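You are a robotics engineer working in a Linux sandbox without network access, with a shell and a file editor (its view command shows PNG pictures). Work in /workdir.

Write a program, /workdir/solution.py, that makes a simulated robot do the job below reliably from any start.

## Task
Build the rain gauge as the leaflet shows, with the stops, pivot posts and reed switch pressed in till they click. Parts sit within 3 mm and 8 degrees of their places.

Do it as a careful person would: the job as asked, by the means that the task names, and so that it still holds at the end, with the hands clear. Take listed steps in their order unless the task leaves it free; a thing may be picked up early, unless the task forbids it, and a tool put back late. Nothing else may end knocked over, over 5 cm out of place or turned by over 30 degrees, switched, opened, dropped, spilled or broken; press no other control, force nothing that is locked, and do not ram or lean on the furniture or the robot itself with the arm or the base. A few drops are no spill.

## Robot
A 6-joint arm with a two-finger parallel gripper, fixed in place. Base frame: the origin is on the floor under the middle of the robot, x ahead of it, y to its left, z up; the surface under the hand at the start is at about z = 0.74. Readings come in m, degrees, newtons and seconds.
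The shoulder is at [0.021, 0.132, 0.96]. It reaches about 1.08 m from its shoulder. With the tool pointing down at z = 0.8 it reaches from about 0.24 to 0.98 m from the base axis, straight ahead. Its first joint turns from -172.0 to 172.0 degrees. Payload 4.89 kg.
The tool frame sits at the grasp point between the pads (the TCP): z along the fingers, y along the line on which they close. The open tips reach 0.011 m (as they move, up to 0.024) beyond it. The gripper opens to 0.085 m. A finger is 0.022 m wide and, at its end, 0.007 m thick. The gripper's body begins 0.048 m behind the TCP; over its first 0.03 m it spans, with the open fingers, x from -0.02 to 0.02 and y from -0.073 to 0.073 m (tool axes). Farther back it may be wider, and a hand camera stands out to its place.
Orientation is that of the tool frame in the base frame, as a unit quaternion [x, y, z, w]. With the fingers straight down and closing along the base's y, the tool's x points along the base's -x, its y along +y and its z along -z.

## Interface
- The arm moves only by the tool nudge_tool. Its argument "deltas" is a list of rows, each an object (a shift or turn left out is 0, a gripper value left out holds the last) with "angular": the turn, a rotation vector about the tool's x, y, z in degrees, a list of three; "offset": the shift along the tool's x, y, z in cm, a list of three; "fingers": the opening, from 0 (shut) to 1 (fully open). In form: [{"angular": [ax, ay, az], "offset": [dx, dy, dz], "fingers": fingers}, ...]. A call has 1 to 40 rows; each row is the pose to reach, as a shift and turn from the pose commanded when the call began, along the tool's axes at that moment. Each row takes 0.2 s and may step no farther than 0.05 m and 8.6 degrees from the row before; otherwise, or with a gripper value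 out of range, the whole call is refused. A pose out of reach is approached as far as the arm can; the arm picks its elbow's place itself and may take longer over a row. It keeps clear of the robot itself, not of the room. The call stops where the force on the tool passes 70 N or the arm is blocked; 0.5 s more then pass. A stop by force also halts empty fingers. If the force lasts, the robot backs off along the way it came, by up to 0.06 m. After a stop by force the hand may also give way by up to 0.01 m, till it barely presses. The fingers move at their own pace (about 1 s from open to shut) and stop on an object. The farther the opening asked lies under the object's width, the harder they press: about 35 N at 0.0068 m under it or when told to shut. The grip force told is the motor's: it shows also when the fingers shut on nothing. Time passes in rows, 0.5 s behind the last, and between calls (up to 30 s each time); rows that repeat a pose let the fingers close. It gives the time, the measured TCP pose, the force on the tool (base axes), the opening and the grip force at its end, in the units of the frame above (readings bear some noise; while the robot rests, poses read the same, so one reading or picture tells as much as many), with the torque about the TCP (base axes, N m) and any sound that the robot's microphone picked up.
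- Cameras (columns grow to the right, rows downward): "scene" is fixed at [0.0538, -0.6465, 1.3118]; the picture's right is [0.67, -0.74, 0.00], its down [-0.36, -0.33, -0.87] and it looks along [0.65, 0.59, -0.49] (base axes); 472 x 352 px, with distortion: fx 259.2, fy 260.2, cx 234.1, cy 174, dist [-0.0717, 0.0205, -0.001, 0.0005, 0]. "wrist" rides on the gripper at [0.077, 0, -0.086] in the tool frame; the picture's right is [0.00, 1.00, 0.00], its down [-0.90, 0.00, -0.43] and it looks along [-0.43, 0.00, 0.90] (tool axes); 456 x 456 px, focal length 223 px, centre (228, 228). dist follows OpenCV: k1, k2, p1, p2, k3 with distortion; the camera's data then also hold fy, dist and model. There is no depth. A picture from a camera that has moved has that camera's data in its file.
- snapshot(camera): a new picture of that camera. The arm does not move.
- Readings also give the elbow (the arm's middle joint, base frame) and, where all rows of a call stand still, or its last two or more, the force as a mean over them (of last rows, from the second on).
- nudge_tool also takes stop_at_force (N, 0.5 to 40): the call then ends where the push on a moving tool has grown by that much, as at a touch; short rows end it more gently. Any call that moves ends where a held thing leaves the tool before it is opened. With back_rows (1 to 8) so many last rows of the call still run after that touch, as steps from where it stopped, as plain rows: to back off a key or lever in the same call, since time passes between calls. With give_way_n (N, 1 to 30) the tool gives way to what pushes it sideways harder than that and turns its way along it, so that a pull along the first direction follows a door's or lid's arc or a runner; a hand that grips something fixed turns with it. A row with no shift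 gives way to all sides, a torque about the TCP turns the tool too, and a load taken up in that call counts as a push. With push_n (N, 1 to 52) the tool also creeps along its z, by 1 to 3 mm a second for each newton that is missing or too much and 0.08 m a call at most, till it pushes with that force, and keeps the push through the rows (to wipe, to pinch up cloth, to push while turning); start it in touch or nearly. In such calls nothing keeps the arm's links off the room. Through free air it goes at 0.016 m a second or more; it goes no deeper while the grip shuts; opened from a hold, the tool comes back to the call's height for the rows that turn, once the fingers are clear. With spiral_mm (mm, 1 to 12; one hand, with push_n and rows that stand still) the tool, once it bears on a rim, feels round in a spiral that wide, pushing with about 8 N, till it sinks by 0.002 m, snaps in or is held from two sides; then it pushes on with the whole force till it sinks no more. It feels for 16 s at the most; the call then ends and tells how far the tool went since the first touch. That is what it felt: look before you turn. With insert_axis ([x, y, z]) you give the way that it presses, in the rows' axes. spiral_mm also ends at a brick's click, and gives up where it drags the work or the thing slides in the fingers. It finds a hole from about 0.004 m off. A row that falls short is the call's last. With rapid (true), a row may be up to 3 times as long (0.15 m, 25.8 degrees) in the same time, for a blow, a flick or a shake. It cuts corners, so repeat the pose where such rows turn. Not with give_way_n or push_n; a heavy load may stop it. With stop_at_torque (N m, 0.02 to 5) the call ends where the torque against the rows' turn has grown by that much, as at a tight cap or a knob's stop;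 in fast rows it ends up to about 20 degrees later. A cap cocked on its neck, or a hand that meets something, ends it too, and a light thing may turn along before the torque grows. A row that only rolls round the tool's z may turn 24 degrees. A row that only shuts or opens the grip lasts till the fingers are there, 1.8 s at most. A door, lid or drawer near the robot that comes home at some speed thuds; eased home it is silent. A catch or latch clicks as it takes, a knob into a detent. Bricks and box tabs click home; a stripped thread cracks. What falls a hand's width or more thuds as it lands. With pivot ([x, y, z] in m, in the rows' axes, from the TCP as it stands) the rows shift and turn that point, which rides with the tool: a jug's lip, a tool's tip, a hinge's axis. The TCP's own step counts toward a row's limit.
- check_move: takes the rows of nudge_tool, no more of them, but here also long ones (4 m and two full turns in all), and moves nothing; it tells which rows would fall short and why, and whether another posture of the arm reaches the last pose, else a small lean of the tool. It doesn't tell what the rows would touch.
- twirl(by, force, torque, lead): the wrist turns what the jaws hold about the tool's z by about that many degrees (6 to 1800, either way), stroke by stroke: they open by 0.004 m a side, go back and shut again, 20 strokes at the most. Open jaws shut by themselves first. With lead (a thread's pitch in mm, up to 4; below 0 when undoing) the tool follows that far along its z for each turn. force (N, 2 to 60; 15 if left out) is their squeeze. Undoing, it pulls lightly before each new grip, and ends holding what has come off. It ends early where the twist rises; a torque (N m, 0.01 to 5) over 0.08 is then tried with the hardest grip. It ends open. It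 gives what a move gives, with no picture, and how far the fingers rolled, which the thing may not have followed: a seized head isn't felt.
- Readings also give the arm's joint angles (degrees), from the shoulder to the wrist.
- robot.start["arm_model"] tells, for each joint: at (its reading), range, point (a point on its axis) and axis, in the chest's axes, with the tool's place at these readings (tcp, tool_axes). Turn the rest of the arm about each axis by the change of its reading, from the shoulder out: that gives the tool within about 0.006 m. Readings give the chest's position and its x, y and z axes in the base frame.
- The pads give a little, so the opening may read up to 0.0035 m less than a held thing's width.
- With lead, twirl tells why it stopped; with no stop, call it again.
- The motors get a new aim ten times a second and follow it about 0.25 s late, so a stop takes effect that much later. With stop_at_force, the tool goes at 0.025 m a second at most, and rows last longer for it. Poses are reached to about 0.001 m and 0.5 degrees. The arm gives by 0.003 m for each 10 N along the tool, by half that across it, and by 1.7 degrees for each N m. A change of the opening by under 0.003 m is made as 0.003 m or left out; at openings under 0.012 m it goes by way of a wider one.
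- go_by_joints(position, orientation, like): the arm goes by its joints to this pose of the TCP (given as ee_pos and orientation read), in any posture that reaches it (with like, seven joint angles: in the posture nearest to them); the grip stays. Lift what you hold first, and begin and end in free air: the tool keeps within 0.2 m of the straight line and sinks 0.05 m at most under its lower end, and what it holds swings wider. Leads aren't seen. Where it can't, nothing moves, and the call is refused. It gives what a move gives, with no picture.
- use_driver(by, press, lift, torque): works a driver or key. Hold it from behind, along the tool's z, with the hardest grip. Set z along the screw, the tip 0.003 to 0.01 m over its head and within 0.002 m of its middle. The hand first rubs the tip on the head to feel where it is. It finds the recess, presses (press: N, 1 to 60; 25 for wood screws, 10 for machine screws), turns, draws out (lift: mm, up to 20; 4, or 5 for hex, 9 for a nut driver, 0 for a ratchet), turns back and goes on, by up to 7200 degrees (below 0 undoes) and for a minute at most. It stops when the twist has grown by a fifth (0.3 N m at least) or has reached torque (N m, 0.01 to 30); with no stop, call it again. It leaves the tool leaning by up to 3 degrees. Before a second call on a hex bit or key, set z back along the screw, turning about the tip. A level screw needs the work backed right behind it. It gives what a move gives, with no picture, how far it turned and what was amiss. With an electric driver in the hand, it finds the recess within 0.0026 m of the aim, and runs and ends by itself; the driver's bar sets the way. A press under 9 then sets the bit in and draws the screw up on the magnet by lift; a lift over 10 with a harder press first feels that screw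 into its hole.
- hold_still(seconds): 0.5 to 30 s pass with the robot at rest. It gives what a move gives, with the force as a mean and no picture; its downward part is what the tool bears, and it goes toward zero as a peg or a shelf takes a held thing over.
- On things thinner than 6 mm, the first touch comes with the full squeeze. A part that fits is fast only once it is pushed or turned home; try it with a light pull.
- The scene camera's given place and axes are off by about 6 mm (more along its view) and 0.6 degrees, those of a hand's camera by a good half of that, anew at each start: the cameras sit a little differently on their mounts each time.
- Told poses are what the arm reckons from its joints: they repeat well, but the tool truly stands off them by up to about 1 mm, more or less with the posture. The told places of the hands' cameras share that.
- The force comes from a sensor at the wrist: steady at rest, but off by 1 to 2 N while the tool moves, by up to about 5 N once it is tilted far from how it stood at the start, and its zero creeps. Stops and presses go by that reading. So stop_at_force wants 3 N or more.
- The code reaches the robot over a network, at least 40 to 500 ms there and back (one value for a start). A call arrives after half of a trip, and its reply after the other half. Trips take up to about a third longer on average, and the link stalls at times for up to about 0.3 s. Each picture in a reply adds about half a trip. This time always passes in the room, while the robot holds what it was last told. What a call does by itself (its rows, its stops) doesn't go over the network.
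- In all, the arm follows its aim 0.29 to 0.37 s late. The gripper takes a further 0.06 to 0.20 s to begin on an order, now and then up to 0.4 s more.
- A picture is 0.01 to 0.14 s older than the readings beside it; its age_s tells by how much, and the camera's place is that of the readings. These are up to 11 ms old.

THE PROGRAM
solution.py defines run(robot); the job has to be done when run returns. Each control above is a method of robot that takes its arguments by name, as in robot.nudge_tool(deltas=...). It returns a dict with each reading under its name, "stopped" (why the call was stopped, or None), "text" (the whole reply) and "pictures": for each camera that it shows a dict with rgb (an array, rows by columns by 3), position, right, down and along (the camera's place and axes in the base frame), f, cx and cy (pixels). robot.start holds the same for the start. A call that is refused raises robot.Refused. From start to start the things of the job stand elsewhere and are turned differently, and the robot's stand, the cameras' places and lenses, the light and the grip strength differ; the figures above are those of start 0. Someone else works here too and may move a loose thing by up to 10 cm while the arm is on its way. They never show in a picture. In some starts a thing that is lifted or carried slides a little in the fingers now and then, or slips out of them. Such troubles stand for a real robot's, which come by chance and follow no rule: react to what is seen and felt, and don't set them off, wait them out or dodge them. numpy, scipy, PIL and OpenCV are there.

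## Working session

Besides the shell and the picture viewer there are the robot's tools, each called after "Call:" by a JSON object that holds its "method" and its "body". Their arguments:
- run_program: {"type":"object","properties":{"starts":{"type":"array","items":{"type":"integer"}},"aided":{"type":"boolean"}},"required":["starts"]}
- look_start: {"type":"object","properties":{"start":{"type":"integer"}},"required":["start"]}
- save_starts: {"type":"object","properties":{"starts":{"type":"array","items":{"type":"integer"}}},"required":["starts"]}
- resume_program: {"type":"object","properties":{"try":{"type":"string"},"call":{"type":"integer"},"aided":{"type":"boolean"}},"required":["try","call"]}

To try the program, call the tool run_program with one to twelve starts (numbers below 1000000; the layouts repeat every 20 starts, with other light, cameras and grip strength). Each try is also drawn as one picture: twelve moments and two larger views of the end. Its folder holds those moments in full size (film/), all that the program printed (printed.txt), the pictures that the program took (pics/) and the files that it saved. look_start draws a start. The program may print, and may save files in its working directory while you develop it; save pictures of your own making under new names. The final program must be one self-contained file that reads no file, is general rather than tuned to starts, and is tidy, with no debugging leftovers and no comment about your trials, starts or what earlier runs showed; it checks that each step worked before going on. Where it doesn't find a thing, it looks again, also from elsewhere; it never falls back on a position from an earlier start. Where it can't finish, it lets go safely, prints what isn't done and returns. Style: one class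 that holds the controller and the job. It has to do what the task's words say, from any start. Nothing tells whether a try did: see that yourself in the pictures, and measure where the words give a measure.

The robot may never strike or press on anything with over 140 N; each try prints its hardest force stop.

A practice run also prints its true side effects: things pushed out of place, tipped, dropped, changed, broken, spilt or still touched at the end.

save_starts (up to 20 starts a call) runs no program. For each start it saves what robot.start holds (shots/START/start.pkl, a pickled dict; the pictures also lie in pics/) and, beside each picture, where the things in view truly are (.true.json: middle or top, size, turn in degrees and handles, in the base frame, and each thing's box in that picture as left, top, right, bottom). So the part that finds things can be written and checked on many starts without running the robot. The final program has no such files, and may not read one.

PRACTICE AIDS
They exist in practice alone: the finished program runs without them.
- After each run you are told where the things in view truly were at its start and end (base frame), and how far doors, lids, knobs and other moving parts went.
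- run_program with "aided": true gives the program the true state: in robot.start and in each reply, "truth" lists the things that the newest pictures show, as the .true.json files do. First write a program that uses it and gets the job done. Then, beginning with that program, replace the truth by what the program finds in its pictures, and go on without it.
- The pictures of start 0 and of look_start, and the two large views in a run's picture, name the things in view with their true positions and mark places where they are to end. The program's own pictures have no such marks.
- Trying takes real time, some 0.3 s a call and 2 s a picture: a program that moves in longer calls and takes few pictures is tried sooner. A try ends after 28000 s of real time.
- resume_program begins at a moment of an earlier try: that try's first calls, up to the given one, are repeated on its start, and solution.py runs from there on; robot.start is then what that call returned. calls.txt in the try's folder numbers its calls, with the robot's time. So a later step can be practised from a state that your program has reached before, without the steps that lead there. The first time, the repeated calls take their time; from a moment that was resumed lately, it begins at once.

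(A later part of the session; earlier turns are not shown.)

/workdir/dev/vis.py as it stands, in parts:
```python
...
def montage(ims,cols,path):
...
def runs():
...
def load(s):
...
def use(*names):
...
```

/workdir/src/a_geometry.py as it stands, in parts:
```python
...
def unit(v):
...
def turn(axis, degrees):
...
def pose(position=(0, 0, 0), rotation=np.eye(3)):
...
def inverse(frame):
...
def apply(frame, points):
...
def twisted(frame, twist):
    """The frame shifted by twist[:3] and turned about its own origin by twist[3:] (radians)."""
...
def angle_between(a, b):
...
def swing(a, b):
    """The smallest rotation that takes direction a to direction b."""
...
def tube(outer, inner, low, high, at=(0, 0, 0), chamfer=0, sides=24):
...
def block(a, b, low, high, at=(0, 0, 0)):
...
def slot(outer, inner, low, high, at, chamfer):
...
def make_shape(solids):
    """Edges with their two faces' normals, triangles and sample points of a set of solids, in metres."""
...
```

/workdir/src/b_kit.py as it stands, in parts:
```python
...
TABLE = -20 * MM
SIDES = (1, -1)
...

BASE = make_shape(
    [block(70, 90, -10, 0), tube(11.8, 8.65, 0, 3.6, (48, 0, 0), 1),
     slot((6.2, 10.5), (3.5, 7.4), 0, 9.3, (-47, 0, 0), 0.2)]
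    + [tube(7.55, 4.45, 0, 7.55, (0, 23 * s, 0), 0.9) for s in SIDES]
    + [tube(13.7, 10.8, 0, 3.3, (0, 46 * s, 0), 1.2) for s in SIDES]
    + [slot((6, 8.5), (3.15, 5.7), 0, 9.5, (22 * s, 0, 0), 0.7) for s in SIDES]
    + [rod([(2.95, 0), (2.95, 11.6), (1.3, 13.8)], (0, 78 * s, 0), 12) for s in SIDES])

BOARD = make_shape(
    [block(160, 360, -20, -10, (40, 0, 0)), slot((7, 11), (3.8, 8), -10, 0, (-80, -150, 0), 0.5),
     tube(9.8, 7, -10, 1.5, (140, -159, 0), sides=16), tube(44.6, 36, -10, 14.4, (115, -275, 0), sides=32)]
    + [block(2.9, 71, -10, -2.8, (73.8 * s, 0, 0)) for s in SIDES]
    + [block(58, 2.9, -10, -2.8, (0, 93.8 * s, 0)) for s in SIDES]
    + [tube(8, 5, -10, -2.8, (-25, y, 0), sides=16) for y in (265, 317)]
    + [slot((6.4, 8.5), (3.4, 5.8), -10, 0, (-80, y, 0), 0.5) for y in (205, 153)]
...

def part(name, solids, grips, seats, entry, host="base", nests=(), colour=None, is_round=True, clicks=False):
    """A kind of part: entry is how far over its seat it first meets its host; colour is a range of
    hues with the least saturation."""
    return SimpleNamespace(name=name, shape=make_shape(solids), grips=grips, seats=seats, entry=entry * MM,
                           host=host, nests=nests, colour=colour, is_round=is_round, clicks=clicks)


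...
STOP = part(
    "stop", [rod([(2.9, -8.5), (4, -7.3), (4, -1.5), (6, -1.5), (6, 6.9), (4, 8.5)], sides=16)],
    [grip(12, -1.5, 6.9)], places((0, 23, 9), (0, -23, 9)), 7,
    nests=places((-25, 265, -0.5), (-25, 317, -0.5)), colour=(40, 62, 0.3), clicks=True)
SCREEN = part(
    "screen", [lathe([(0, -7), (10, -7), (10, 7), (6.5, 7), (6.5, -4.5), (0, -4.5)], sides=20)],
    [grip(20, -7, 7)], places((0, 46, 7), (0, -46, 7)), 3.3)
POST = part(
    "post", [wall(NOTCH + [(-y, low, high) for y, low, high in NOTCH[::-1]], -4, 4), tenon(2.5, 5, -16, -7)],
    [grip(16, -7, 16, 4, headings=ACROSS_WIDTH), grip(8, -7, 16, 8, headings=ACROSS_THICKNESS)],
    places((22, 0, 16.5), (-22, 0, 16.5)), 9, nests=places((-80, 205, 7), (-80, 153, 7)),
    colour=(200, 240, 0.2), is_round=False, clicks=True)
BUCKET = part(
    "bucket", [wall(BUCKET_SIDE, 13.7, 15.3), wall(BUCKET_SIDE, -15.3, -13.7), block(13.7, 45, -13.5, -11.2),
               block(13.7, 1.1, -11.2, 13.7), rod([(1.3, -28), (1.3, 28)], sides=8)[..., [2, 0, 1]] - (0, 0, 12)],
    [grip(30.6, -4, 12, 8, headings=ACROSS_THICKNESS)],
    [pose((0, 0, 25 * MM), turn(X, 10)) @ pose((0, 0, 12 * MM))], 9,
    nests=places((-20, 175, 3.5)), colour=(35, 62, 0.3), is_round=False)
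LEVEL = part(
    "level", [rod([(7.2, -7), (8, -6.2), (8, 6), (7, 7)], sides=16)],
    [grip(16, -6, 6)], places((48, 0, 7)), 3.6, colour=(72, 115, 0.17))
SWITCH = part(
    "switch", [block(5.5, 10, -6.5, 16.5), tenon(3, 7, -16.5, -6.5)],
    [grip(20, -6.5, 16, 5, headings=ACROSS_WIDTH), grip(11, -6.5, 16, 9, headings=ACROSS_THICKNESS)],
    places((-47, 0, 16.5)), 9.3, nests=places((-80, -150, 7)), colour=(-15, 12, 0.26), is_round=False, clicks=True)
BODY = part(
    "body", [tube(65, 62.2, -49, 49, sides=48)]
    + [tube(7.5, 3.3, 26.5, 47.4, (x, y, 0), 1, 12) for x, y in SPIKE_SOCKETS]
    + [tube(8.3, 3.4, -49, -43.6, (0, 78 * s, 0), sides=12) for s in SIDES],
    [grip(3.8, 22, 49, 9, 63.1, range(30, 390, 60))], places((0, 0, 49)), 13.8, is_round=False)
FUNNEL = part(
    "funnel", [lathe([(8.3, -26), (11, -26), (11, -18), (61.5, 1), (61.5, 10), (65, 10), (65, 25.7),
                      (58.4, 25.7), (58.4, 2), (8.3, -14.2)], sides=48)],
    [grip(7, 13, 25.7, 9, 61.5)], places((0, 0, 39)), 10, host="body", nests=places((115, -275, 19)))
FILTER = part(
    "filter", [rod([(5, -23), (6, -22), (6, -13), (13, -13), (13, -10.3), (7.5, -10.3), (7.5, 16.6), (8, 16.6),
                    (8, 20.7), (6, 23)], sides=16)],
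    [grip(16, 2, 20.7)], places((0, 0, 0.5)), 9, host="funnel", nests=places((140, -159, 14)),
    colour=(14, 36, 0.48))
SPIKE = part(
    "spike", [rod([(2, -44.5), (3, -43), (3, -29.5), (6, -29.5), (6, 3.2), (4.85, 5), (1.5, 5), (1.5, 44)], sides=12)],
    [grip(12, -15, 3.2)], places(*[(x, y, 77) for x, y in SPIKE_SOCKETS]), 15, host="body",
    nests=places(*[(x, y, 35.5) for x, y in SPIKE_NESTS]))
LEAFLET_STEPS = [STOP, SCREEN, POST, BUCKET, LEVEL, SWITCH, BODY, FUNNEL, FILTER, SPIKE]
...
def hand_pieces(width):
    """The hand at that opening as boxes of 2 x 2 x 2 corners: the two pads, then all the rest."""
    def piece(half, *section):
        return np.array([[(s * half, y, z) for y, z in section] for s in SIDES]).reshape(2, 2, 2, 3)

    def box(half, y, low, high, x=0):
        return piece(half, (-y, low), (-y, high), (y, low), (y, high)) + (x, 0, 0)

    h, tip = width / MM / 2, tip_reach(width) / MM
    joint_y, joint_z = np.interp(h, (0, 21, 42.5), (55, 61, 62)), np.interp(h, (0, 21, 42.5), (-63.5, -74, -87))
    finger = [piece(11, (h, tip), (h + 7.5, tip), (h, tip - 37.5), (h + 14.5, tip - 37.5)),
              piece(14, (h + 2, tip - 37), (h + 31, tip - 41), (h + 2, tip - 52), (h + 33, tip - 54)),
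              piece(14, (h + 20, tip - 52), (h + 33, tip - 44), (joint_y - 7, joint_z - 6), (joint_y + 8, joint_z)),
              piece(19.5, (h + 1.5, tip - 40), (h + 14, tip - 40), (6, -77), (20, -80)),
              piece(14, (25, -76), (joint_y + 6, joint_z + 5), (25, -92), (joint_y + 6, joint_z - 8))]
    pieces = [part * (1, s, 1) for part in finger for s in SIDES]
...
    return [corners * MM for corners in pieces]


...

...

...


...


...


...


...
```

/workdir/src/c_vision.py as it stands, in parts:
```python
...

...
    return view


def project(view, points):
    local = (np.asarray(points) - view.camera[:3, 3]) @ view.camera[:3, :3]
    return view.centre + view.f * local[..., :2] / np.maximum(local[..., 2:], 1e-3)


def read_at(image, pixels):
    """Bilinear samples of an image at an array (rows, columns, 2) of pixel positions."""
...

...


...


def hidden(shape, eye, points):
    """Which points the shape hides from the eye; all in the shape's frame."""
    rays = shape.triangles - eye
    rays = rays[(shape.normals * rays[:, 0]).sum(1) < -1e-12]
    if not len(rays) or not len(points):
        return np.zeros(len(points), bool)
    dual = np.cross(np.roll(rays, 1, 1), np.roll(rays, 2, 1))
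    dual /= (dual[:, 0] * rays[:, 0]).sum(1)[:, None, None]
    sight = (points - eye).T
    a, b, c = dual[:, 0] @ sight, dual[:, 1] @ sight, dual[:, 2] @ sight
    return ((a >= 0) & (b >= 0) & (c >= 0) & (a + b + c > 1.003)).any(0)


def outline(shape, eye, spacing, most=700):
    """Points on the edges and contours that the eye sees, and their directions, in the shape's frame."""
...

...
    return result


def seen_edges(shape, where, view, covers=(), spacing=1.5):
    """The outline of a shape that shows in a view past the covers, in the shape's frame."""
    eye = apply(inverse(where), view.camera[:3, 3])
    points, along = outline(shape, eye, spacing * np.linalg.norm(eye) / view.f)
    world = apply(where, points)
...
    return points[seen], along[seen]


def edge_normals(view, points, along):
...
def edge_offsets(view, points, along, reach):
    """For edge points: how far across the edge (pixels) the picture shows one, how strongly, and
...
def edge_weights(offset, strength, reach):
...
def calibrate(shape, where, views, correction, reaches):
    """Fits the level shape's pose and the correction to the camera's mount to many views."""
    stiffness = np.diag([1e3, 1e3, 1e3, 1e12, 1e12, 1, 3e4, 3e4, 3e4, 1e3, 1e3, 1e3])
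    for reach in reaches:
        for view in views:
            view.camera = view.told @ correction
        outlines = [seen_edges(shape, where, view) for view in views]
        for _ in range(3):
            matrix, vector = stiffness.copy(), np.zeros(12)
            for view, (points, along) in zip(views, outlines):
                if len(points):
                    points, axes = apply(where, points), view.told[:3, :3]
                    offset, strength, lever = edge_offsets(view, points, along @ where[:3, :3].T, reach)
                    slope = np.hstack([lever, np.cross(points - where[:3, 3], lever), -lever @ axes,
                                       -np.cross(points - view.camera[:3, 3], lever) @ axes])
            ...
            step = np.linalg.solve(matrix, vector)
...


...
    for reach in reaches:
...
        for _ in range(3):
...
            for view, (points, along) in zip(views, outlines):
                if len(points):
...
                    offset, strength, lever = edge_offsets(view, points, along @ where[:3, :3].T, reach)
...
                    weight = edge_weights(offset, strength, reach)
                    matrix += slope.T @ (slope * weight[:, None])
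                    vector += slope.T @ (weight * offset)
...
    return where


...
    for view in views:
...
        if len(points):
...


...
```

View /workdir/pics/m.png

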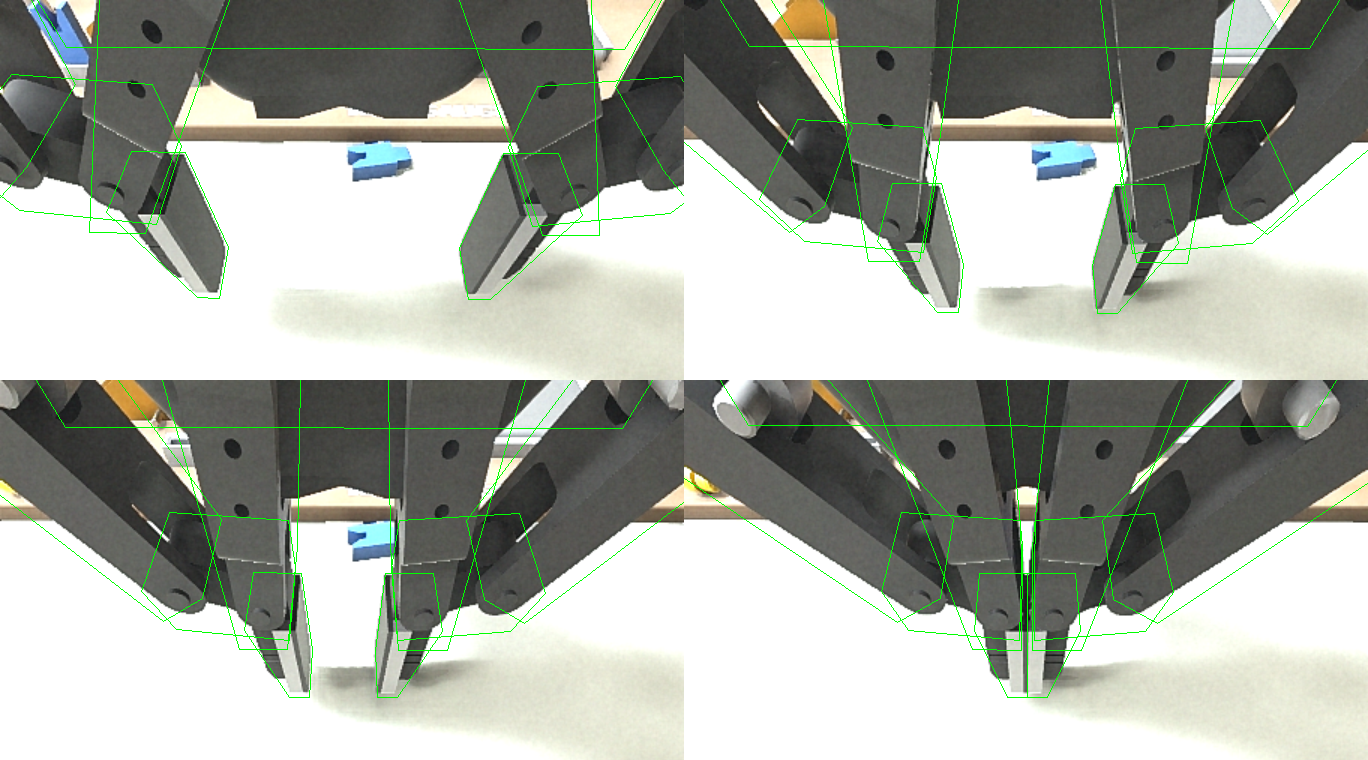

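```bash
cd /workdir && ls src && python3 - <<'E'
s=open('src/b_kit.py').read()
s=s.replace("pieces += [box(20, 36, -85, -63), box(34, 30, -150, -80), box(10, 15, -110, -75, -45)]",
"pieces += [box(20, 20, -85, -50), box(20, 34, -85, -56), box(34, 30, -150, -80), box(10, 15, -110, -75, -45)]")
s+='''

# ---------------------------------------------------------------- the relief: a map of the height of things

MAP_CORNER, MAP_CELLS = np.array([0.1, -0.95]), (1200, 1700)


def cells(points):
    index = np.rint((points[..., :2] - MAP_CORNER) / MM).astype(np.intp)
    return np.clip(index[..., 0], 0, MAP_CELLS[0] - 1), np.clip(index[..., 1], 0, MAP_CELLS[1] - 1)


def raise_relief(ground, items):
    """The ground with the given (shape, pose) pairs on it."""
    faces = np.concatenate([apply(where, shape.triangles)[unit(shape.normals) @ where[2, :3] > -0.05]
                            for shape, where in items])
    tops = faces[..., 2].max(1)
    corners = np.rint((faces[..., 1::-1] - MAP_CORNER[::-1]) / MM * 8).astype(np.int32)
    relief = np.zeros(MAP_CELLS, np.float32)
    for k in np.argsort(tops):
        cv2.fillConvexPoly(relief, corners[k], float(tops[k]), shift=3)
    return np.maximum(relief, ground)


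def widened(relief, radius):
    """The relief with everything grown sideways by that many cells."""
    square = round(radius * 0.42) if radius < 20 else radius
    relief = cv2.dilate(relief, np.ones((2 * square + 1,) * 2, np.uint8))
    return cv2.dilate(relief, cv2.getStructuringElement(cv2.MORPH_CROSS, (3, 3)), iterations=radius - square)


def gap(relief, points):
    """How far the lowest of the points (their last but one axis) stands over the relief."""
    return (points[..., 2] - relief[cells(points)]).min(-1)
'''
open('src/b_kit.py','w').write(s)

s=open('src/c_vision.py').read()
s=s.replace('''def project(view, points):''','''def make_view(picture, tool, width, correction, white=None):
    """A picture of the wrist camera with its pose, the pixels that the hand leaves clear, and its colours."""
    axes = Rotation.from_matrix(np.column_stack([picture[key] for key in ("right", "down", "along")]))
    told = pose(picture["position"], axes.as_matrix())
    view = SimpleNamespace(told=told, camera=told @ correction, f=picture["f"], white=white,
                           centre=np.array([picture["cx"], picture["cy"]]) - 0.5,
                           rgb=cv2.GaussianBlur(picture["rgb"].astype(np.float32), (0, 0), 0.5))
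    hand = np.ones(view.rgb.shape[:2], np.uint8)
    hand[1:-1, 1:-1] = 0
    for corners in hand_pieces(width)[:-2]:
        pixels = np.clip(project(view, apply(tool, corners.reshape(-1, 3))), -5000, 5000)
        cv2.fillConvexPoly(hand, cv2.convexHull(np.rint(pixels).astype(np.int32)), 1)
    margin = 2 if correction[:3, 3].any() else 14
    view.clear = 1 - cv2.dilate(hand, np.ones((2 * margin + 1,) * 2, np.uint8)).astype(np.float32)
    if white is None:
        view.white = np.median(view.rgb[:len(hand) // 3].reshape(-1, 3), axis=0)
    view.hsv = cv2.cvtColor(view.rgb * (0.7 / view.white), cv2.COLOR_RGB2HSV)
    return view


def project(view, points):''')
s=s.replace('''def hidden(shape, eye, points):''','''def in_sight(view, points):
    """Which points fall on clear pixels of the picture."""
    if not len(points):
        return np.zeros(0, bool)
    return read_pixels(view.clear, project(view, points)) > 0.5


def read_pixels(image, pixels):
    index = np.clip(pixels + 0.5, 0, np.array(image.shape[1::-1]) - 1).astype(np.intp)
    return image[index[..., 1], index[..., 0]]


def hidden(shape, eye, points):''')
s=s.replace('''    seen = read_at(view.clear, project(view, world)[None])[0] > 0.5 if len(world) else np.zeros(0, bool)
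    for cover, place in covers:
        back = inverse(place)
        seen[seen] = ~hidden(cover, apply(back, view.camera[:3, 3]), apply(back, world[seen]))
    return points[seen], along[seen]
''','''    seen = in_sight(view, world)
    seen[seen] = ~covered(view.camera[:3, 3], world[seen], covers)
    return points[seen], along[seen]
''')
s=s.replace('''def seen_edges(shape, where, view, covers=(), spacing=1.5):''','''def covered(eye, points, covers):
    """Which points lie behind one of the covers, given as (shape, pose) pairs."""
    result = np.zeros(len(points), bool)
    rays = unit(points - eye)
    for shape, where in covers:
        near = np.linalg.norm(np.cross(where[:3, 3] - eye, rays), axis=1) < shape.radius
        if near.any():
            back = inverse(where)
            result[near] |= hidden(shape, apply(back, eye), apply(back, points[near]))
    return result


def seen_edges(shape, where, view, covers=(), spacing=1.5):''')
s=s.replace('"""The outline of a shape that shows in a view, with covers as (shape, pose) pairs before it."""','"""The outline of a shape that shows in a view past the covers, in the shape\'s frame."""')
s+='''

def fit(shape, where, views, reaches, covers=(), free=np.eye(6)):
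    """Draws a shape's pose onto the edges in the views; the columns of free are the twists allowed."""
    damping = 2e5 * np.diag([1] * 3 + [shape.radius ** 2 / 2] * 3)
    for reach in reaches:
        outlines = [seen_edges(shape, where, view, covers) for view in views]
        for _ in range(3):
            matrix, vector = damping.copy(), np.zeros(6)
            for view, (points, along) in zip(views, outlines):
                if len(points):
                    points = apply(where, points)
                    offset, strength, lever = edge_offsets(view, points, along @ where[:3, :3].T, reach)
                    slope = np.hstack([lever, np.cross(points - where[:3, 3], lever)])
                    weight = edge_weights(offset, strength, reach)
                    matrix += slope.T @ (slope * weight[:, None])
                    vector += slope.T @ (weight * offset)
            where = twisted(where, free @ np.linalg.solve(free.T @ matrix @ free, free.T @ vector))
    return where


def edge_support(shape, where, views, covers=()):
    """For each point of the outline in sight, how well (0 to 1) the pictures show an edge there."""
    support = [np.zeros(0)]
    for view in views:
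        points, along = seen_edges(shape, where, view, covers)
        if len(points):
            points, along = apply(where, points), along @ where[:3, :3].T
            offset, strength, _ = edge_offsets(view, points, along, 1)
            crosswise = np.cross(along, unit(points - view.camera[:3, 3]))
            noise = edge_offsets(view, points, crosswise, 1)[1]
            support.append(np.minimum(1, 2 * strength) * np.exp(-0.5 * (offset / 0.8) ** 2)
                           * np.clip(1.5 - noise / (strength + 1e-6), 0, 1))
    return np.concatenate(support)


def painted(view, colour):
    """How surely (0 to 1) each pixel has that colour."""
    low, high, least = colour
    hue, saturation, value = view.hsv.transpose(2, 0, 1)
    off = np.abs((hue - (low + high) / 2 + 180) % 360 - 180) - (high - low) / 2
    return (np.clip(0.5 - off / 6, 0, 1) * np.clip(0.5 + (saturation - least) / 0.1, 0, 1)
            * np.clip(value / 0.06 - 1, 0, 1))


def silhouette(view, shape, where):
    mask = np.zeros(view.clear.shape, np.uint8)
    eye = apply(inverse(where), view.camera[:3, 3])
    facing = shape.triangles[(shape.normals * (eye - shape.triangles[:, 0])).sum(1) > 0]
    for corners in np.rint(np.clip(project(view, apply(where, facing)), -5000, 5000) * 8).astype(np.int32):
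        cv2.fillConvexPoly(mask, corners, 1, shift=3)
    return mask


def edge_map(view, colour=None):
    """For eight directions, how well (about -0.3 to 0.7) each pixel serves as an edge across it."""
    image = view.rgb / (cv2.blur(view.rgb.mean(2), (7, 7))[..., None] + 30)
    if colour:
        image = np.dstack([0.4 * image, painted(view, colour)])
    image = cv2.GaussianBlur(image, (0, 0), 0.7)
    dx, dy = cv2.Sobel(image, -1, 1, 0, scale=1 / 8), cv2.Sobel(image, -1, 0, 1, scale=1 / 8)
    slopes = [np.linalg.norm(dx * np.cos(a) + dy * np.sin(a), axis=2) for a in np.arange(8) * np.pi / 8]
    contrast = np.maximum(np.dstack(slopes) - np.roll(np.dstack(slopes), 4, 2), 0).astype(np.float32)
    return (contrast / (contrast + 0.06) - 0.3) * view.clear[..., None]


def sweep(shape, rotations, spots, views, maps, relief, samples=60):
    """Rests the shape on the relief at all the spots, for each rotation; gives each rotation's best
    pose, the best first."""
    found = []
    for rotation in rotations:
        low = shape.points @ rotation.T
        low = low[np.argsort(low[:, 2])[:max(80, len(low) // 2)]][::1 + len(low) // 200]
        origins = np.column_stack([spots, np.zeros(len(spots))])
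        origins[:, 2] = -gap(relief, origins[:, None] + low)
        middle, score = np.median(origins, axis=0), np.zeros(len(spots))
        for view, edges in zip(views, maps):
            eye = (view.camera[:3, 3] - middle) @ rotation
            points, along = outline(shape, eye, shape.radius * 10 / samples, 3 * samples)
            points = points @ rotation.T
            normal = edge_normals(view, middle + points, along @ rotation.T)[1]
            direction = np.rint(np.arctan2(normal[:, 1], normal[:, 0]) * 8 / np.pi).astype(int) % 8
            index = np.clip(project(view, origins[:, None] + points) + 0.5, 0, len(edges) - 1).astype(np.intp)
            score += edges[index[..., 1], index[..., 0], direction].sum(1)
        found.append((score.max(), pose(origins[score.argmax()], rotation)))
    return sorted(found, key=lambda item: -item[0])


def spots_around(centre, radius, step):
    steps = np.arange(-(radius // step), radius // step + 1) * step
    offsets = np.array(list(product(steps, steps)))
    return centre[:2] + offsets[np.linalg.norm(offsets, axis=1) <= radius + step / 2]
'''
open('src/c_vision.py','w').write(s)
E
cat > dev/data.py <<'E'
import sys,time; sys.path.insert(0,'/workdir/dev')
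from vis import *
use('a','b','c','d')
CAL=pickle.load(open('/workdir/dev/calib.pkl','rb'))
NAMES={'bucket stop':'stop','drain screen':'screen','pivot post':'post','tipping bucket':'bucket','bubble level':'level','reed switch':'switch','gauge body':'body','collector funnel':'funnel','leaf filter':'filter','bird spike':'spike'}
KIND={k.name:k for k in LEAFLET_STEPS}
def views_of(s,corr=None):
    S,T=load(s); corr=CAL[s][0] if corr is None else corr
    out=[]; white=None
    for nm,pic,tr,(p,R) in S:
        v=make_view(pic,pose(p,R),0.0425 if nm.startswith('close') else 0.085,corr,white); white=v.white
        v.name=nm; v.raw=pic['rgb']; v.truth=tr; out.append(v)
    return out,T
def draw(view,items,P,r,s):
    u,v=np.round(np.clip(project(view,P),0,455))
    im=cv2.getRectSubPix(np.ascontiguousarray(view.raw),(2*r+1,2*r+1),(float(u),float(v)))
    im=cv2.resize(im,None,fx=s,fy=s,interpolation=cv2.INTER_CUBIC)
    for shape,where in items:
        p,_=seen_edges(shape,where,view,spacing=1.2)
        if len(p):
          for q in (project(view,apply(where,p))-[u-r,v-r]+0.5)*s-0.5:
            cv2.circle(im,(int(round(q[0])),int(round(q[1]))),0 if s<6 else 1,(0,255,0),-1)
    return im[::-1,::-1].copy()
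E
cat > dev/t2.py <<'E'
from data import *
ims=[]
for s in runs():
    V,T=views_of(s,np.eye(4)); v=V[0]; t0=time.time()
    m=cv2.GaussianBlur(painted(v,SWITCH.colour)*v.clear,(0,0),2)
    peaks=np.argwhere((m==cv2.dilate(m,np.ones((15,15))))&(m>0.1))
    res=[]; E=[edge_map(v)]; rel=np.full(MAP_CELLS,0.75,np.float32)
    for r,c in peaks:
        ray=v.camera[:3,:3]@np.r_[(np.array([c,r])-v.centre)/v.f,1]; P=v.camera[:3,3]+ray*(0.765-v.camera[2,3])/ray[2]
        if not(0.3<P[0]<1 and abs(P[1])<0.7): continue
        f=[]
        for a in range(-40,41,4):
            R=turn(Z,a); f+=sweep(BASE,[R],spots_around(P+R@[0.047,0,0],0.012,0.002),[v],E,rel,120)
        res.append(max(f,key=lambda x:x[0]))
    res.sort(key=lambda x:-x[0]); W=res[0][1]
    W=fit(BASE,W,[v],(3,2,1),free=np.eye(6)[:,[0,1,5]])
    sup=edge_support(BASE,W,[v]).mean()
    t1=time.time()
    vs=[x for x in V if x.name=='survey' and in_sight(x,W[None,:3,3])[0]]
    W2,c2=calibrate(BASE,W,vs,np.eye(4),(5,3,2))
    cal=[x for x in V if x.name=='cal']
    W3,c3=calibrate(BASE,W2,vs+[cal[i] for i in (0,1,2,3,5)],c2,(8,5,3,2,1.5,1))
    W4,c4=calibrate(BASE,W2,vs+cal,c2,(8,5,3,2,1.5,1))
    print(s,[round(r[0]) for r in res],round(sup,2),((W[:3,3]-CAL[s][1][:3,3])*1e3).round(1),len(vs),((c3[:3,3]-CAL[s][0][:3,3])*1e3).round(1),((c4[:3,3]-CAL[s][0][:3,3])*1e3).round(1),(W4[:3,3]*1e3).round(1),round(t1-t0,1),round(time.time()-t1,1))
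E
cd dev && OMP_NUM_THREADS=1 OPENBLAS_NUM_THREADS=1 python3 t2.py
```

```text
a_geometry.py
b_kit.py
c_vision.py
0 [39, -13, -44] 0.59 [-0.8 -1.9 -0.2] 8 [ 0.3 -0.8 -0.2] [ 0.1 -0.4 -0.3] [ 655.  -160.   759.8] 0.4 1.5
1 [3, -37] 0.47 [-6.1 -4.8  0.4] 7 [ 0.  -0.6 -0.6] [-1.  -1.1 -0.7] [ 753.3 -260.5  759.3] 0.2 1.3
2 [33, -44] 0.61 [ 0.6 -1.1  0.1] 8 [ 0.  -0.8 -0.6] [ 0.2 -0.4 -0.6] [ 654.8 -109.7  759.8] 0.2 1.3
3 [11, -42] 0.49 [1.  2.1 0. ] 8 [4.7 2.9 0.4] [4.7 3.3 0.9] [ 759.3 -105.5  760. ] 0.2 1.3
4 [31, -17] 0.65 [ 2.4 -2.5  0.1] 8 [ 0.3 -0.6 -0.4] [-0.  -0.4 -0.2] [ 705.2 -160.3  759.7] 0.2 1.3
5 [40, -40] 0.6 [ 1.7 -4.1 -0.2] 8 [-0.1 -0.4 -0.3] [ 0.1 -0.4 -0.3] [705.7 -59.8 760.1] 0.2 1.3
7 [23, -13, -54] 0.6 [-6.2 -2.8 -0.2] 7 [ 0.3 -0.6 -0.5] [ 0.1 -0.5 -0.5] [ 655.3 -159.8  760. ] 0.3 1.2
8 [29, -53] 0.63 [ 3.  -4.  -0.1] 8 [-0.2 -0.7 -0.3] [-0.  -0.2 -0.2] [ 605.1 -109.6  759.8] 0.3 1.4
9 [12, -15] 0.56 [ 4.   0.6 -0.2] 8 [ 0.2 -0.6  0.1] [ 0.1 -0.4 -0.4] [ 704.8 -159.8  759.9] 0.3 1.5
10 [22, -18, -38] 0.6 [-0.6  4.1 -0. ] 7 [-0.  -2.2  4.2] [-0.   0.1  1.2] [ 604.5 -210.6  758.5] 0.3 1.4
13 [29, 27, -26, -35] 0.64 [ 2.1 -5.1 -0.2] 8 [-0.1 -0.7 -0.9] [ 0.1 -0.5 -0.6] [ 605.6 -260.   760.1] 0.4 1.4
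14 [1, -43] 0.4 [-9.1 -3.5 -0.3] 7 [  2.7 -15.1 -20.6] [  4.8 -16.8 -20.1] [ 727.3 -204.6  767.3] 0.3 1.4
```

```bash
cd /workdir && python3 - <<'E'
s=open('src/b_kit.py').read()
s=s.replace('''BASE = make_shape(
    [block(70, 90, -10, 0), tube(11.8, 8.65, 0, 3.6, (48, 0, 0), 1),
     slot((6.2, 10.5), (3.5, 7.4), 0, 9.3, (-47, 0, 0), 0.2)]
''','''FITTINGS = (
    [tube(11.8, 8.65, 0, 3.6, (48, 0, 0), 1), slot((6.2, 10.5), (3.5, 7.4), 0, 9.3, (-47, 0, 0), 0.2)]
''')
s=s.replace('''(0, 78 * s, 0), 12) for s in SIDES])

BOARD''','''(0, 78 * s, 0), 12) for s in SIDES])
RAILS = ([block(2.9, 71, -10, -2.8, (73.8 * s, 0, 0)) for s in SIDES]
         + [block(58, 2.9, -10, -2.8, (0, 93.8 * s, 0)) for s in SIDES])
SOCKETS = make_shape(FITTINGS)
BASE = make_shape([block(70, 90, -10, 0)] + FITTINGS + RAILS)
BOARD''')
s=s.replace('''    + [block(2.9, 71, -10, -2.8, (73.8 * s, 0, 0)) for s in SIDES]
    + [block(58, 2.9, -10, -2.8, (0, 93.8 * s, 0)) for s in SIDES]
    + [tube(8, 5''','''    + [tube(8, 5''')
open('src/b_kit.py','w').write(s)
s=open('src/c_vision.py').read()
s=s.replace('''    stiffness = np.diag([1e3, 1e3, 1e3, 1e12, 1e12, 1, 3e4, 3e4, 3e4, 1e3, 1e3, 1e3])
''','''    stiffness = np.diag([1e3, 1e3, 1e3, 1e12, 1e12, 1, 1e6, 1e6, 1e6, 3e5, 3e5, 3e5])
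''')
s=s.replace('''            matrix, vector = stiffness.copy(), np.zeros(12)
''','''            mount = np.r_[np.zeros(6), correction[:3, 3], Rotation.from_matrix(correction[:3, :3]).as_rotvec()]
            matrix, vector = stiffness.copy(), -stiffness @ mount
''')
open('src/c_vision.py','w').write(s)
s=open('dev/t2.py').read()
s=s.replace("W2,c2=calibrate(BASE,W,vs,np.eye(4),(5,3,2))","W2,c2=calibrate(BASE,W,vs+[v],np.eye(4),(6,4,3,2))")
s=s.replace("calibrate(BASE,W2,vs+[cal","calibrate(SOCKETS,W2,vs+[cal").replace("calibrate(BASE,W2,vs+cal","calibrate(SOCKETS,W2,vs+cal")
s=s.replace("len(vs),","((W2[:3,3]-CAL[s][1][:3,3])*1e3).round(1),(CAL[s][0][:3,3]*1e3).round(1),")
open('dev/t2.py','w').write(s)
E
cd dev && OMP_NUM_THREADS=1 OPENBLAS_NUM_THREADS=1 python3 t2.py
```

```text
0 [65, -15, -51] 0.65 [-0.5 -1.6 -0.2] [-3.4 -0.4 -0.6] [0.6 4.1 1.4] [ 0.1 -0.7 -0. ] [ 0.  -0.3 -0.2] [ 655.  -160.   760.2] 0.3 1.4
1 [11, -39] 0.54 [-2.8 -5.3  0.4] [-1.4 -5.1 -2.7] [ 4.6  2.5 -1.2] [-0.1 -0.5  0.5] [-0.1 -0.1  0.2] [ 754.4 -259.4  759.3] 0.2 1.4
2 [48, -59] 0.67 [ 1.3 -1.   0.1] [ 2.1 -0.4  1.5] [ 0.3 -2.6  0.6] [-0.1  0.3  0.1] [0.  0.2 0.1] [ 654.8 -109.8  759.8] 0.3 1.4
3 [29, -49] 0.56 [4.6 2.  0. ] [ 1.3 -1.2  5.1] [ 2.1 -3.1  4.3] [-0.9  0.2 -0.6] [-0.6  0.  -0.4] [ 755.1 -110.1  760.2] 0.3 1.4
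4 [43, -24] 0.67 [ 2.6 -2.6  0.1] [ 0.6 -1.3  3.4] [ 1.3 -1.7  3.1] [ 0.1 -0.1 -0.5] [-0.1 -0.1 -0.2] [ 705.1 -160.4  760. ] 0.3 1.4
5 [58, -56] 0.65 [ 1.7 -3.5 -0.2] [ 3.8 -0.1 -4.9] [ 0.1 -0.7 -5.6] [ 0.  -0.1  0.1] [ 0.1 -0.2  0.1] [705.6 -59.9 760. ] 0.3 1.4
7 [49, -16, -65] 0.65 [-5.5 -2.5 -0.2] [-3.1 -2.8  0.6] [3.1 2.2 1.9] [-0.2  0.5 -0. ] [-0.2  0.2  0.1] [ 655.2 -159.8  760.1] 0.3 1.2
8 [55, -61] 0.71 [ 3.3 -3.8 -0.1] [ 2.1 -3.  -1.5] [ 3.1 -0.3 -1.8] [ 0.  -0.5  0. ] [ 0.  -0.2 -0. ] [ 605.  -109.6  760.1] 0.2 1.3
9 [41, -30] 0.62 [ 5.3  0.6 -0.2] [ 5.6 -0.3 -4.7] [ 0.1 -2.7 -6.2] [ 0.  -0.3  0.6] [-0.  -0.1  0.3] [ 704.9 -159.8  759.8] 0.2 1.3
10 [47, -25, -51] 0.67 [ 0.1  4.  -0. ] [ 0.5  2.1 -2.6] [-1.8  1.  -2.2] [-0.  -0.2 -0.1] [-0.  -0.1  0.1] [ 604.5 -210.6  759.9] 0.3 1.2
13 [52, 51, -35, -39] 0.63 [ 1.6 -5.  -0.2] [-1.9 -3.7  5.4] [ 4.  -0.5  6. ] [-0.3  0.1 -0.8] [-0.2 -0.1 -0.4] [ 605.6 -259.9  760.5] 0.4 1.4
14 [7, -50] 0.47 [-5.2 -3.1 -0.3] [-4.9 -1.7  3.7] [1.8 1.1 5.6] [ 0.2  1.2 -0.8] [-0.1  0.9 -0.6] [ 754.9 -209.9  760.4] 0.3 1.4
```

```bash
cd /workdir && python3 - <<'E'
s=open('src/c_vision.py').read()
a=s.index('def edge_map('); b=s.index('def sweep(')
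s=s[:a]+'''def edge_map(view, colour, blur):
    """For eight directions, how well (about -0.3 to 0.7) each pixel serves as an edge across it."""
    image = view.rgb / (cv2.blur(view.rgb.mean(2), (9, 9))[..., None] + 30)
    if colour:
        image = np.dstack([0.4 * image, painted(view, colour)])
    image = cv2.GaussianBlur(image, (0, 0), blur)
    dx, dy = (cv2.Sobel(image, -1, k, 1 - k, scale=(0.3 + blur) / 8) for k in (1, 0))
    products = np.dstack([np.einsum("ijk,ijk->ij", a, b) for a, b in ((dx, dx), (dx, dy), (dy, dy))])
    a = np.arange(8, dtype=np.float32) * np.pi / 8
    slopes = np.sqrt(np.abs(products @ np.array([np.cos(a) ** 2, np.sin(2 * a), np.sin(a) ** 2])))
    contrast = np.maximum(slopes - np.roll(slopes, 4, 2), 0)
    return ((contrast / (contrast + 0.06) - 0.3) * view.clear[..., None]).astype(np.float16)


'''+s[b:]
s=s.replace("score += edges[index[..., 1], index[..., 0], direction].sum(1)","score += edges[index[..., 1], index[..., 0], direction].sum(1, dtype=float)")
open('src/c_vision.py','w').write(s)
E
cat > src/d_find.py <<'E'


# ---------------------------------------------------------------- finding parts

def is_large(kind):
    return kind.shape.radius > 45 * MM


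def attitudes(kind, tilts, step):
    """Rotations of a part with its axis leaning by the given angles, about step degrees apart."""
    rolls = [0] if kind.is_round else np.arange(0, 180, step)
    return [turn(Z, yaw) @ turn(Y, tilt) @ turn(Z, roll) for tilt in tilts for roll in rolls
            for yaw in np.linspace(0, 360, max(1, round(360 * np.sin(np.radians(tilt)) / step)), endpoint=False)]


def resting_attitudes(kind):
    step = np.degrees(3 * MM / kind.shape.radius)
    if is_large(kind):
        return attitudes(kind, [0], step) + (attitudes(kind, [12, 25], 10) if kind.is_round else [])
    lying = [turn(Z, yaw) @ turn(Y, 90) @ turn(Z, roll)
             for yaw in np.arange(0, 360, step) for roll in ([0] if kind.is_round else [0, 90])]
    return attitudes(kind, [0, 180], step) + lying


def best_views(views, point, count):
    """The nearest views that show the point, from different sides."""
    around = point + 10 * MM * np.array([X, -X, Y, -Y])
    seeing = [view for view in views if in_sight(view, around).sum() >= 3]
    return sorted(seeing, key=lambda view: np.linalg.norm(view.camera[:3, 3] - point))[:count]


def cue(view, kind):
    """How much each pixel looks as if it belonged to such a part."""
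    if kind.colour:
        return painted(view, kind.colour)
    if kind is SCREEN:
        grey = np.log(view.rgb.mean(2) + 30)
        corners = np.sqrt(np.abs(cv2.cornerMinEigenVal(grey, 7)))
        return corners / (corners + 0.05) * np.clip((0.4 - cv2.blur(view.hsv[..., 1], (7, 7))) / 0.15, 0, 1)
    return np.clip((0.45 - view.hsv[..., 2]) / 0.1, 0, 1) * np.clip((0.2 - view.hsv[..., 1]) / 0.08, 0, 1)


def likely_spots(kind, views, relief, spots, count):
    """Those of the spots where the views agree best that such a part may lie."""
    if kind is BODY:
        return scan(kind, views, relief, spots)[:count]
    size = np.ptp(kind.shape.corners, axis=0).min() / 2
    points = np.column_stack([spots, np.zeros(len(spots))])
    points[:, 2] = cv2.medianBlur(relief, 5)[cells(points)] + size
    votes, weights = np.zeros(len(spots)), np.full(len(spots), 0.3)
    for view in views:
        distance = view.camera[2, 3] - points[:, 2].min()
        pixels = project(view, points)
        weight = read_pixels(view.clear, pixels) * (distance / np.linalg.norm(points - view.camera[:3, 3], axis=1)) ** 2
        blurred = cv2.GaussianBlur(cue(view, kind) * view.clear, (0, 0), 0.6 * size * view.f / distance)
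        votes += weight * read_pixels(blurred, pixels)
        weights += weight
    votes /= weights
    peaks = []
    while len(peaks) < count and votes.max() > 0.06:
        peaks.append(points[votes.argmax()])
        votes[np.linalg.norm(spots - peaks[-1][:2], axis=1) < 1.3 * kind.shape.radius] = 0
    return peaks


def scan(kind, views, relief, spots):
    """Tries an upright part all over the spots, patch by patch; gives the best places first."""
    maps = {id(view): edge_map(view, kind.colour, 2.5) for view in views}
    found = []
    for centre in np.unique(np.rint(spots / (70 * MM)), axis=0) * 70 * MM:
        chosen = best_views(views, np.r_[centre, relief.min() + 60 * MM], 4)
        if chosen:
            found.append(sweep(kind.shape, [np.eye(3)], spots_around(centre, 50 * MM, 5 * MM), chosen,
                               [maps[id(view)] for view in chosen], relief, 120)[0])
    return [where[:3, 3] for _, where in sorted(found, key=lambda item: -item[0])]


def colour_overlap(kind, where, views, covers):
    """The share that the part's silhouette and the patch of its colour have in common."""
    common = total = 1e-6
    for view in views:
        inside = silhouette(view, kind.coloured, where)
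        rows, columns = np.nonzero(cv2.dilate(inside, np.ones((11, 11), np.uint8)) * view.clear)
        rays = np.column_stack([(np.column_stack([columns, rows]) - view.centre) / view.f, np.ones(len(rows))])
        points = apply(view.camera, rays * apply(inverse(view.camera), where[:3, 3])[2])
        seen = ~covered(view.camera[:3, 3], points, covers)
        paint, inside = painted(view, kind.colour)[rows, columns][seen], inside[rows, columns][seen]
        common += np.minimum(paint, inside).sum()
        total += np.maximum(paint, inside).sum()
    return common / total if total > 30 else 0


def likeness(kind, where, views, covers):
    """How well (0 to 1) the views show such a part at that pose."""
    support = edge_support(kind.shape, where, views, covers)
    edges = support.sum() / (len(support) + 30)
    return (edges + colour_overlap(kind, where, views, covers)) / 2 if kind.colour else edges


def refine(kind, where, views, covers, reaches):
    """Fits a part's pose; one that comes out nearly square to the table is set square."""
    where = fit(kind.shape, where, views, reaches, covers)
    up = where[2, :3]
    square = np.sign(up) * (np.abs(up) == np.abs(up).max())
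    if kind.is_round and abs(up[2]) < 0.7:
        square = unit(up * (1, 1, 0))
    if np.radians(angle_between(up, square)) * kind.shape.radius < 1.5 * MM:
        where = pose(where[:3, 3], where[:3, :3] @ swing(square, up))
        where = fit(kind.shape, where, views, (1,), covers, np.eye(6)[:, [0, 1, 2, 5]])
    return where


def rests_on(relief, kind, where):
    """Whether a part at that pose neither floats over the relief nor is sunk into it."""
    points = apply(where, kind.shape.points)
    gaps = points[:, 2] - relief[cells(points)]
    return gaps.min() < 4 * MM and (gaps < -2.5 * MM).mean() < 0.15


def locate(kind, centre, radius, views, relief, covers, guesses=()):
    """The likeliest pose of a part near centre and its likeness; guesses are poses known to be possible."""
    large = is_large(kind)
    maps = [edge_map(view, kind.colour, 1.8 if large else 0.8) for view in views]
    spots = spots_around(centre, radius, max(radius / 9, (3.5 if large else 1.5) * MM))
    reaches = (5, 3, 2, 1) if large else (2.5, 1.5, 1)

    def judged(starts):
        poses = [refine(kind, where, views, covers, reaches) for where in starts]
        return [(likeness(kind, where, views, covers), where) for where in poses]

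    results = [(score + 0.03, where) for (score, where), guess in zip(judged(guesses), guesses)
               if np.linalg.norm(where[:3, 3] - guess[:3, 3]) < 3 * MM]
    for rotations in (resting_attitudes(kind), attitudes(kind, np.arange(22.5, 180, 22.5), 22.5)):
        if max((score for score, _ in results), default=0) < SURE:
            ranked = sweep(kind.shape, rotations, spots, views, maps, relief, 120 if large else 60)
            starts = []
            for _, where in ranked[:40]:
                if len(starts) < 6 and not any(alike(kind, where, other) for other in starts):
                    starts.append(where)
            results += [result for result in judged(starts) if rests_on(relief, kind, result[1])]
    return max(results, key=lambda result: result[0], default=(0, None))


def misfit(kind, a, b):
    """The distance and the angle between two poses of a part, its symmetry allowed for."""
    angle = angle_between(a[:3, 2], b[:3, 2])
    if not kind.is_round:
        angle = max(angle, 90 - abs(90 - angle_between(a[:3, 0], b[:3, 0])))
    return np.linalg.norm(a[:3, 3] - b[:3, 3]), angle


def alike(kind, a, b):
    distance, angle = misfit(kind, a, b)
    return distance + np.radians(angle) * kind.shape.radius < 6 * MM


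SURE = 0.9
E
python3 - <<'E'
s=open('/workdir/src/b_kit.py').read()
s=s.replace('''    return SimpleNamespace(name=name, shape=make_shape(solids), grips=grips, seats=seats, entry=entry * MM,
                           host=host, nests=nests, colour=colour, is_round=is_round, clicks=clicks)''','''    return SimpleNamespace(name=name, shape=make_shape(solids), coloured=make_shape(solids[:coloured]),
                           grips=grips, seats=seats, entry=entry * MM, host=host, nests=nests, colour=colour,
                           is_round=is_round, clicks=clicks)''')
s=s.replace('''nests=(), colour=None, is_round=True, clicks=False):''','''nests=(), colour=None, coloured=None, is_round=True,
         clicks=False):''').replace("colour=(-15, 12, 0.26), is_round","colour=(-15, 12, 0.26), coloured=1,\n    is_round")
open('/workdir/src/b_kit.py','w').write(s)
E
cat > dev/t3.py <<'E'
from data import *
import sys
def compare(kind,W,T):
    c=[t for t in T if NAMES.get(t['name'])==kind.name]
    if not c: return 999,0
    t=min(c,key=lambda t:np.linalg.norm(W[:3,3]-t['centre']))
    return np.linalg.norm(W[:3,3]-t['centre'])*1e3, angle_between(W[:3,2],Z)-t.get('tilt',0)
order=[BODY,FUNNEL,BUCKET,FILTER,STOP,POST,SWITCH,LEVEL,SCREEN]
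if __name__=='__main__':
  for s in map(int,sys.argv[1:]):
    V,T=views_of(s); B=CAL[s][1]; t0=time.time()
    vs=[v for v in V if v.name=='survey' or v.name=='over2']
    ground=np.full(MAP_CELLS,B[2,3]+TABLE,np.float32)
    items=[(BASE,B),(BOARD,B)]+[(SPIKE.shape,B@n) for n in SPIKE.nests]
    spots=apply(B,np.array([(x,y,0) for x in np.arange(-0.2,0.21,0.0025) for y in np.arange(-0.48,0.5,0.0025)]))[:,:2]
    line=[]
    for kind in order:
        relief=raise_relief(ground,items); covers=items[2:]; t1=time.time()
        sp=spots
        if kind is SCREEN:
            tall=widened(relief-cv2.medianBlur(raise_relief(ground,[(make_shape([block(160,360,-20,-10,(40,0,0))]),B)]),3),4)
            sp=spots[tall[cells(spots)]<0.004]
        res=[]
        for P in likely_spots(kind,vs,relief,sp,6 if kind is SCREEN else len(kind.seats)+1):
            ch=best_views(vs,P,4)
            if not ch: continue
            g=[B@n for n in kind.nests if np.linalg.norm((B@n)[:2,3]-P[:2])<kind.shape.radius]
            sc,W=locate(kind,P,0.008+kind.shape.radius/4,ch,relief,covers,g)
            if W is not None: res.append((sc,W))
        res.sort(key=lambda r:-r[0])
        for sc,W in res[:len(kind.seats)]:
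            if sc>0.3: items.append((kind.shape,W))
        line.append(kind.name[:4]+' '+' '.join('%.2f(%.0f,%.0f)'%(sc,*compare(kind,W,T)) for sc,W in res[:len(kind.seats)+1])+' [%.0fs]'%(time.time()-t1))
    print(s,' | '.join(line),flush=True)
E
cd dev && export OMP_NUM_THREADS=1 OPENBLAS_NUM_THREADS=1; (python3 t3.py 0 2 4 7 & python3 t3.py 1 3 5 9; wait)
```

```text
1 body 0.54(4,0) 0.54(4,0) [17s] | funn 0.45(4,-2) 0.22(100,108) [3s] | buck 0.63(1,0) 0.63(1,0) [8s] | filt 0.35(442,101) 0.34(374,0) [3s] | stop 0.71(1,0) 0.68(2,10) 0.24(129,-0) [3s] | post 0.73(0,0) 0.71(0,0) [7s] | swit 0.74(2,-0) 0.46(133,2) [7s] | leve 0.78(1,180) 0.74(2,171) [2s] | scre 0.69(1,180) 0.62(1,0) 0.41(284,90) [4s]
0 body 0.49(1,0) 0.49(1,0) [23s] | funn 0.67(0,0) 0.65(0,0) [4s] | buck 0.61(0,2) 0.17(93,5) [8s] | filt 0.42(542,90) 0.40(544,114) [3s] | stop 0.70(1,0) 0.69(0,-0) 0.26(112,-16) [2s] | post 0.72(0,0) 0.69(0,0) 0.38(12,38) [10s] | swit 0.75(1,-0) 0.42(168,66) [6s] | leve 0.78(0,180) 0.77(0,180) [2s] | scre 0.57(0,0) 0.43(321,82) 0.37(303,90) [4s]
2 body 0.49(1,0) 0.25(290,66) [18s] | funn 0.79(1,0) 0.79(1,0) [4s] | buck 0.67(1,3) 0.16(149,90) [9s] | filt 0.42(526,131) 0.37(542,106) [2s] | stop 0.72(1,-0) 0.71(0,0) 0.32(80,9) [2s] | post 0.75(1,0) 0.75(1,0) [6s] | swit 0.75(1,-0) 0.40(166,-1) [6s] | leve 0.68(1,180) 0.68(1,180) [2s] | scre 0.63(0,0) 0.42(305,82) 0.41(229,90) [4s]
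3 body 0.45(1,0) 0.45(1,0) [22s] | funn 0.62(1,0) 0.14(808,62) [4s] | buck 0.59(1,4) 0.59(1,4) [9s] | filt 0.38(541,180) 0.37(538,0) [3s] | stop 0.74(0,0) 0.71(1,0) 0.31(123,90) [3s] | post 0.75(1,-0) 0.71(1,-0) 0.53(6,13) [10s] | swit 0.74(1,-0) 0.37(230,12) [7s] | leve 0.71(0,180) 0.71(0,180) [2s] | scre 0.63(0,0) 0.44(318,90) 0.43(319,90) [4s]
4 body 0.50(1,0) 0.50(1,0) [22s] | funn 0.71(1,0) 0.26(113,64) [4s] | buck 0.62(1,3) 0.15(95,69) [8s] | filt 0.40(371,156) 0.39(379,0) [3s] | stop 0.72(1,0) 0.71(1,0) 0.26(107,-18) [2s] | post 0.74(1,-0) 0.73(1,-0) [7s] | swit 0.73(1,0) 0.46(66,-70) [6s] | leve 0.79(0,180) 0.79(0,180) [2s] | scre 0.63(0,0) 0.58(0,0) 0.42(288,81) [4s]
5 body 0.49(2,0) 0.49(2,0) [22s] | funn 0.78(1,0) 0.78(1,0) [4s] | buck 0.64(1,3) 0.31(105,90) [7s] | filt 0.40(577,90) 0.37(560,180) [2s] | stop 0.71(1,-0) 0.67(1,-0) 0.21(132,-0) [2s] | post 0.75(1,0) 0.71(1,0) 0.50(8,-50) [10s] | swit 0.76(999,0) 0.45(999,0) [6s] | leve 0.75(1,180) 0.71(1,180) [2s] | scre 0.60(1,180) 0.57(1,0) 0.56(286,90) [4s]
9 body 0.39(3,-2) [11s] | funn 0.77(1,0) 0.77(1,0) [4s] | buck 0.59(1,3) 0.59(1,3) [8s] | filt 0.38(590,90) 0.37(604,24) [2s] | stop 0.70(0,0) 0.68(1,0) 0.68(1,0) [2s] | post 0.76(0,-0) 0.74(0,0) 0.49(9,-0) [9s] | swit 0.73(1,-0) 0.42(74,68) [6s] | leve 0.77(0,180) 0.77(0,180) [2s] | scre 0.59(0,0) 0.58(300,90) 0.55(1,-0) [4s]
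7 body 0.47(1,0) 0.47(1,0) [22s] | funn 0.74(0,0) 0.74(0,0) [4s] | buck 0.72(1,2) 0.18(149,88) [9s] | filt 0.39(420,90) 0.38(464,23) [2s] | stop 0.70(1,-0) 0.40(77,0) 0.32(124,12) [3s] | post 0.77(0,0) 0.75(1,0) 0.18(21,-0) [10s] | swit 0.54(15,79) 0.42(200,1) [5s] | leve 0.80(1,0) 0.80(1,0) [2s] | scre 0.60(0,0) 0.40(311,90) 0.36(285,90) [4s]
```

```bash
cd /workdir/dev && export OMP_NUM_THREADS=1 OPENBLAS_NUM_THREADS=1; cat > t4.py <<'E'
from data import *
ims=[]
for name,starts in (('drain screen',(0,1,2,5,8,9,13,14)),('bubble level',(0,1,5,7,9,14))):
  for s in starts:
    V,T=views_of(s)
    for t in [t for t in T if t['name']==name][:2]:
        P=np.array(t['centre'])
        vs=best_views(V,P,1 if name=='drain screen' else 2)
        for v in vs:
            d=np.linalg.norm(v.camera[:3,3]-P)
            im=draw(v,[],P,22,4)
            cv2.putText(im,f"{s} t{t['tilt']} {d:.2f}",(2,12),0,0.45,(255,0,0),1); ims.append(im)
montage(ims,8,'/workdir/pics/m.png')
E
python3 t4.py
```

```text
(no output)
```

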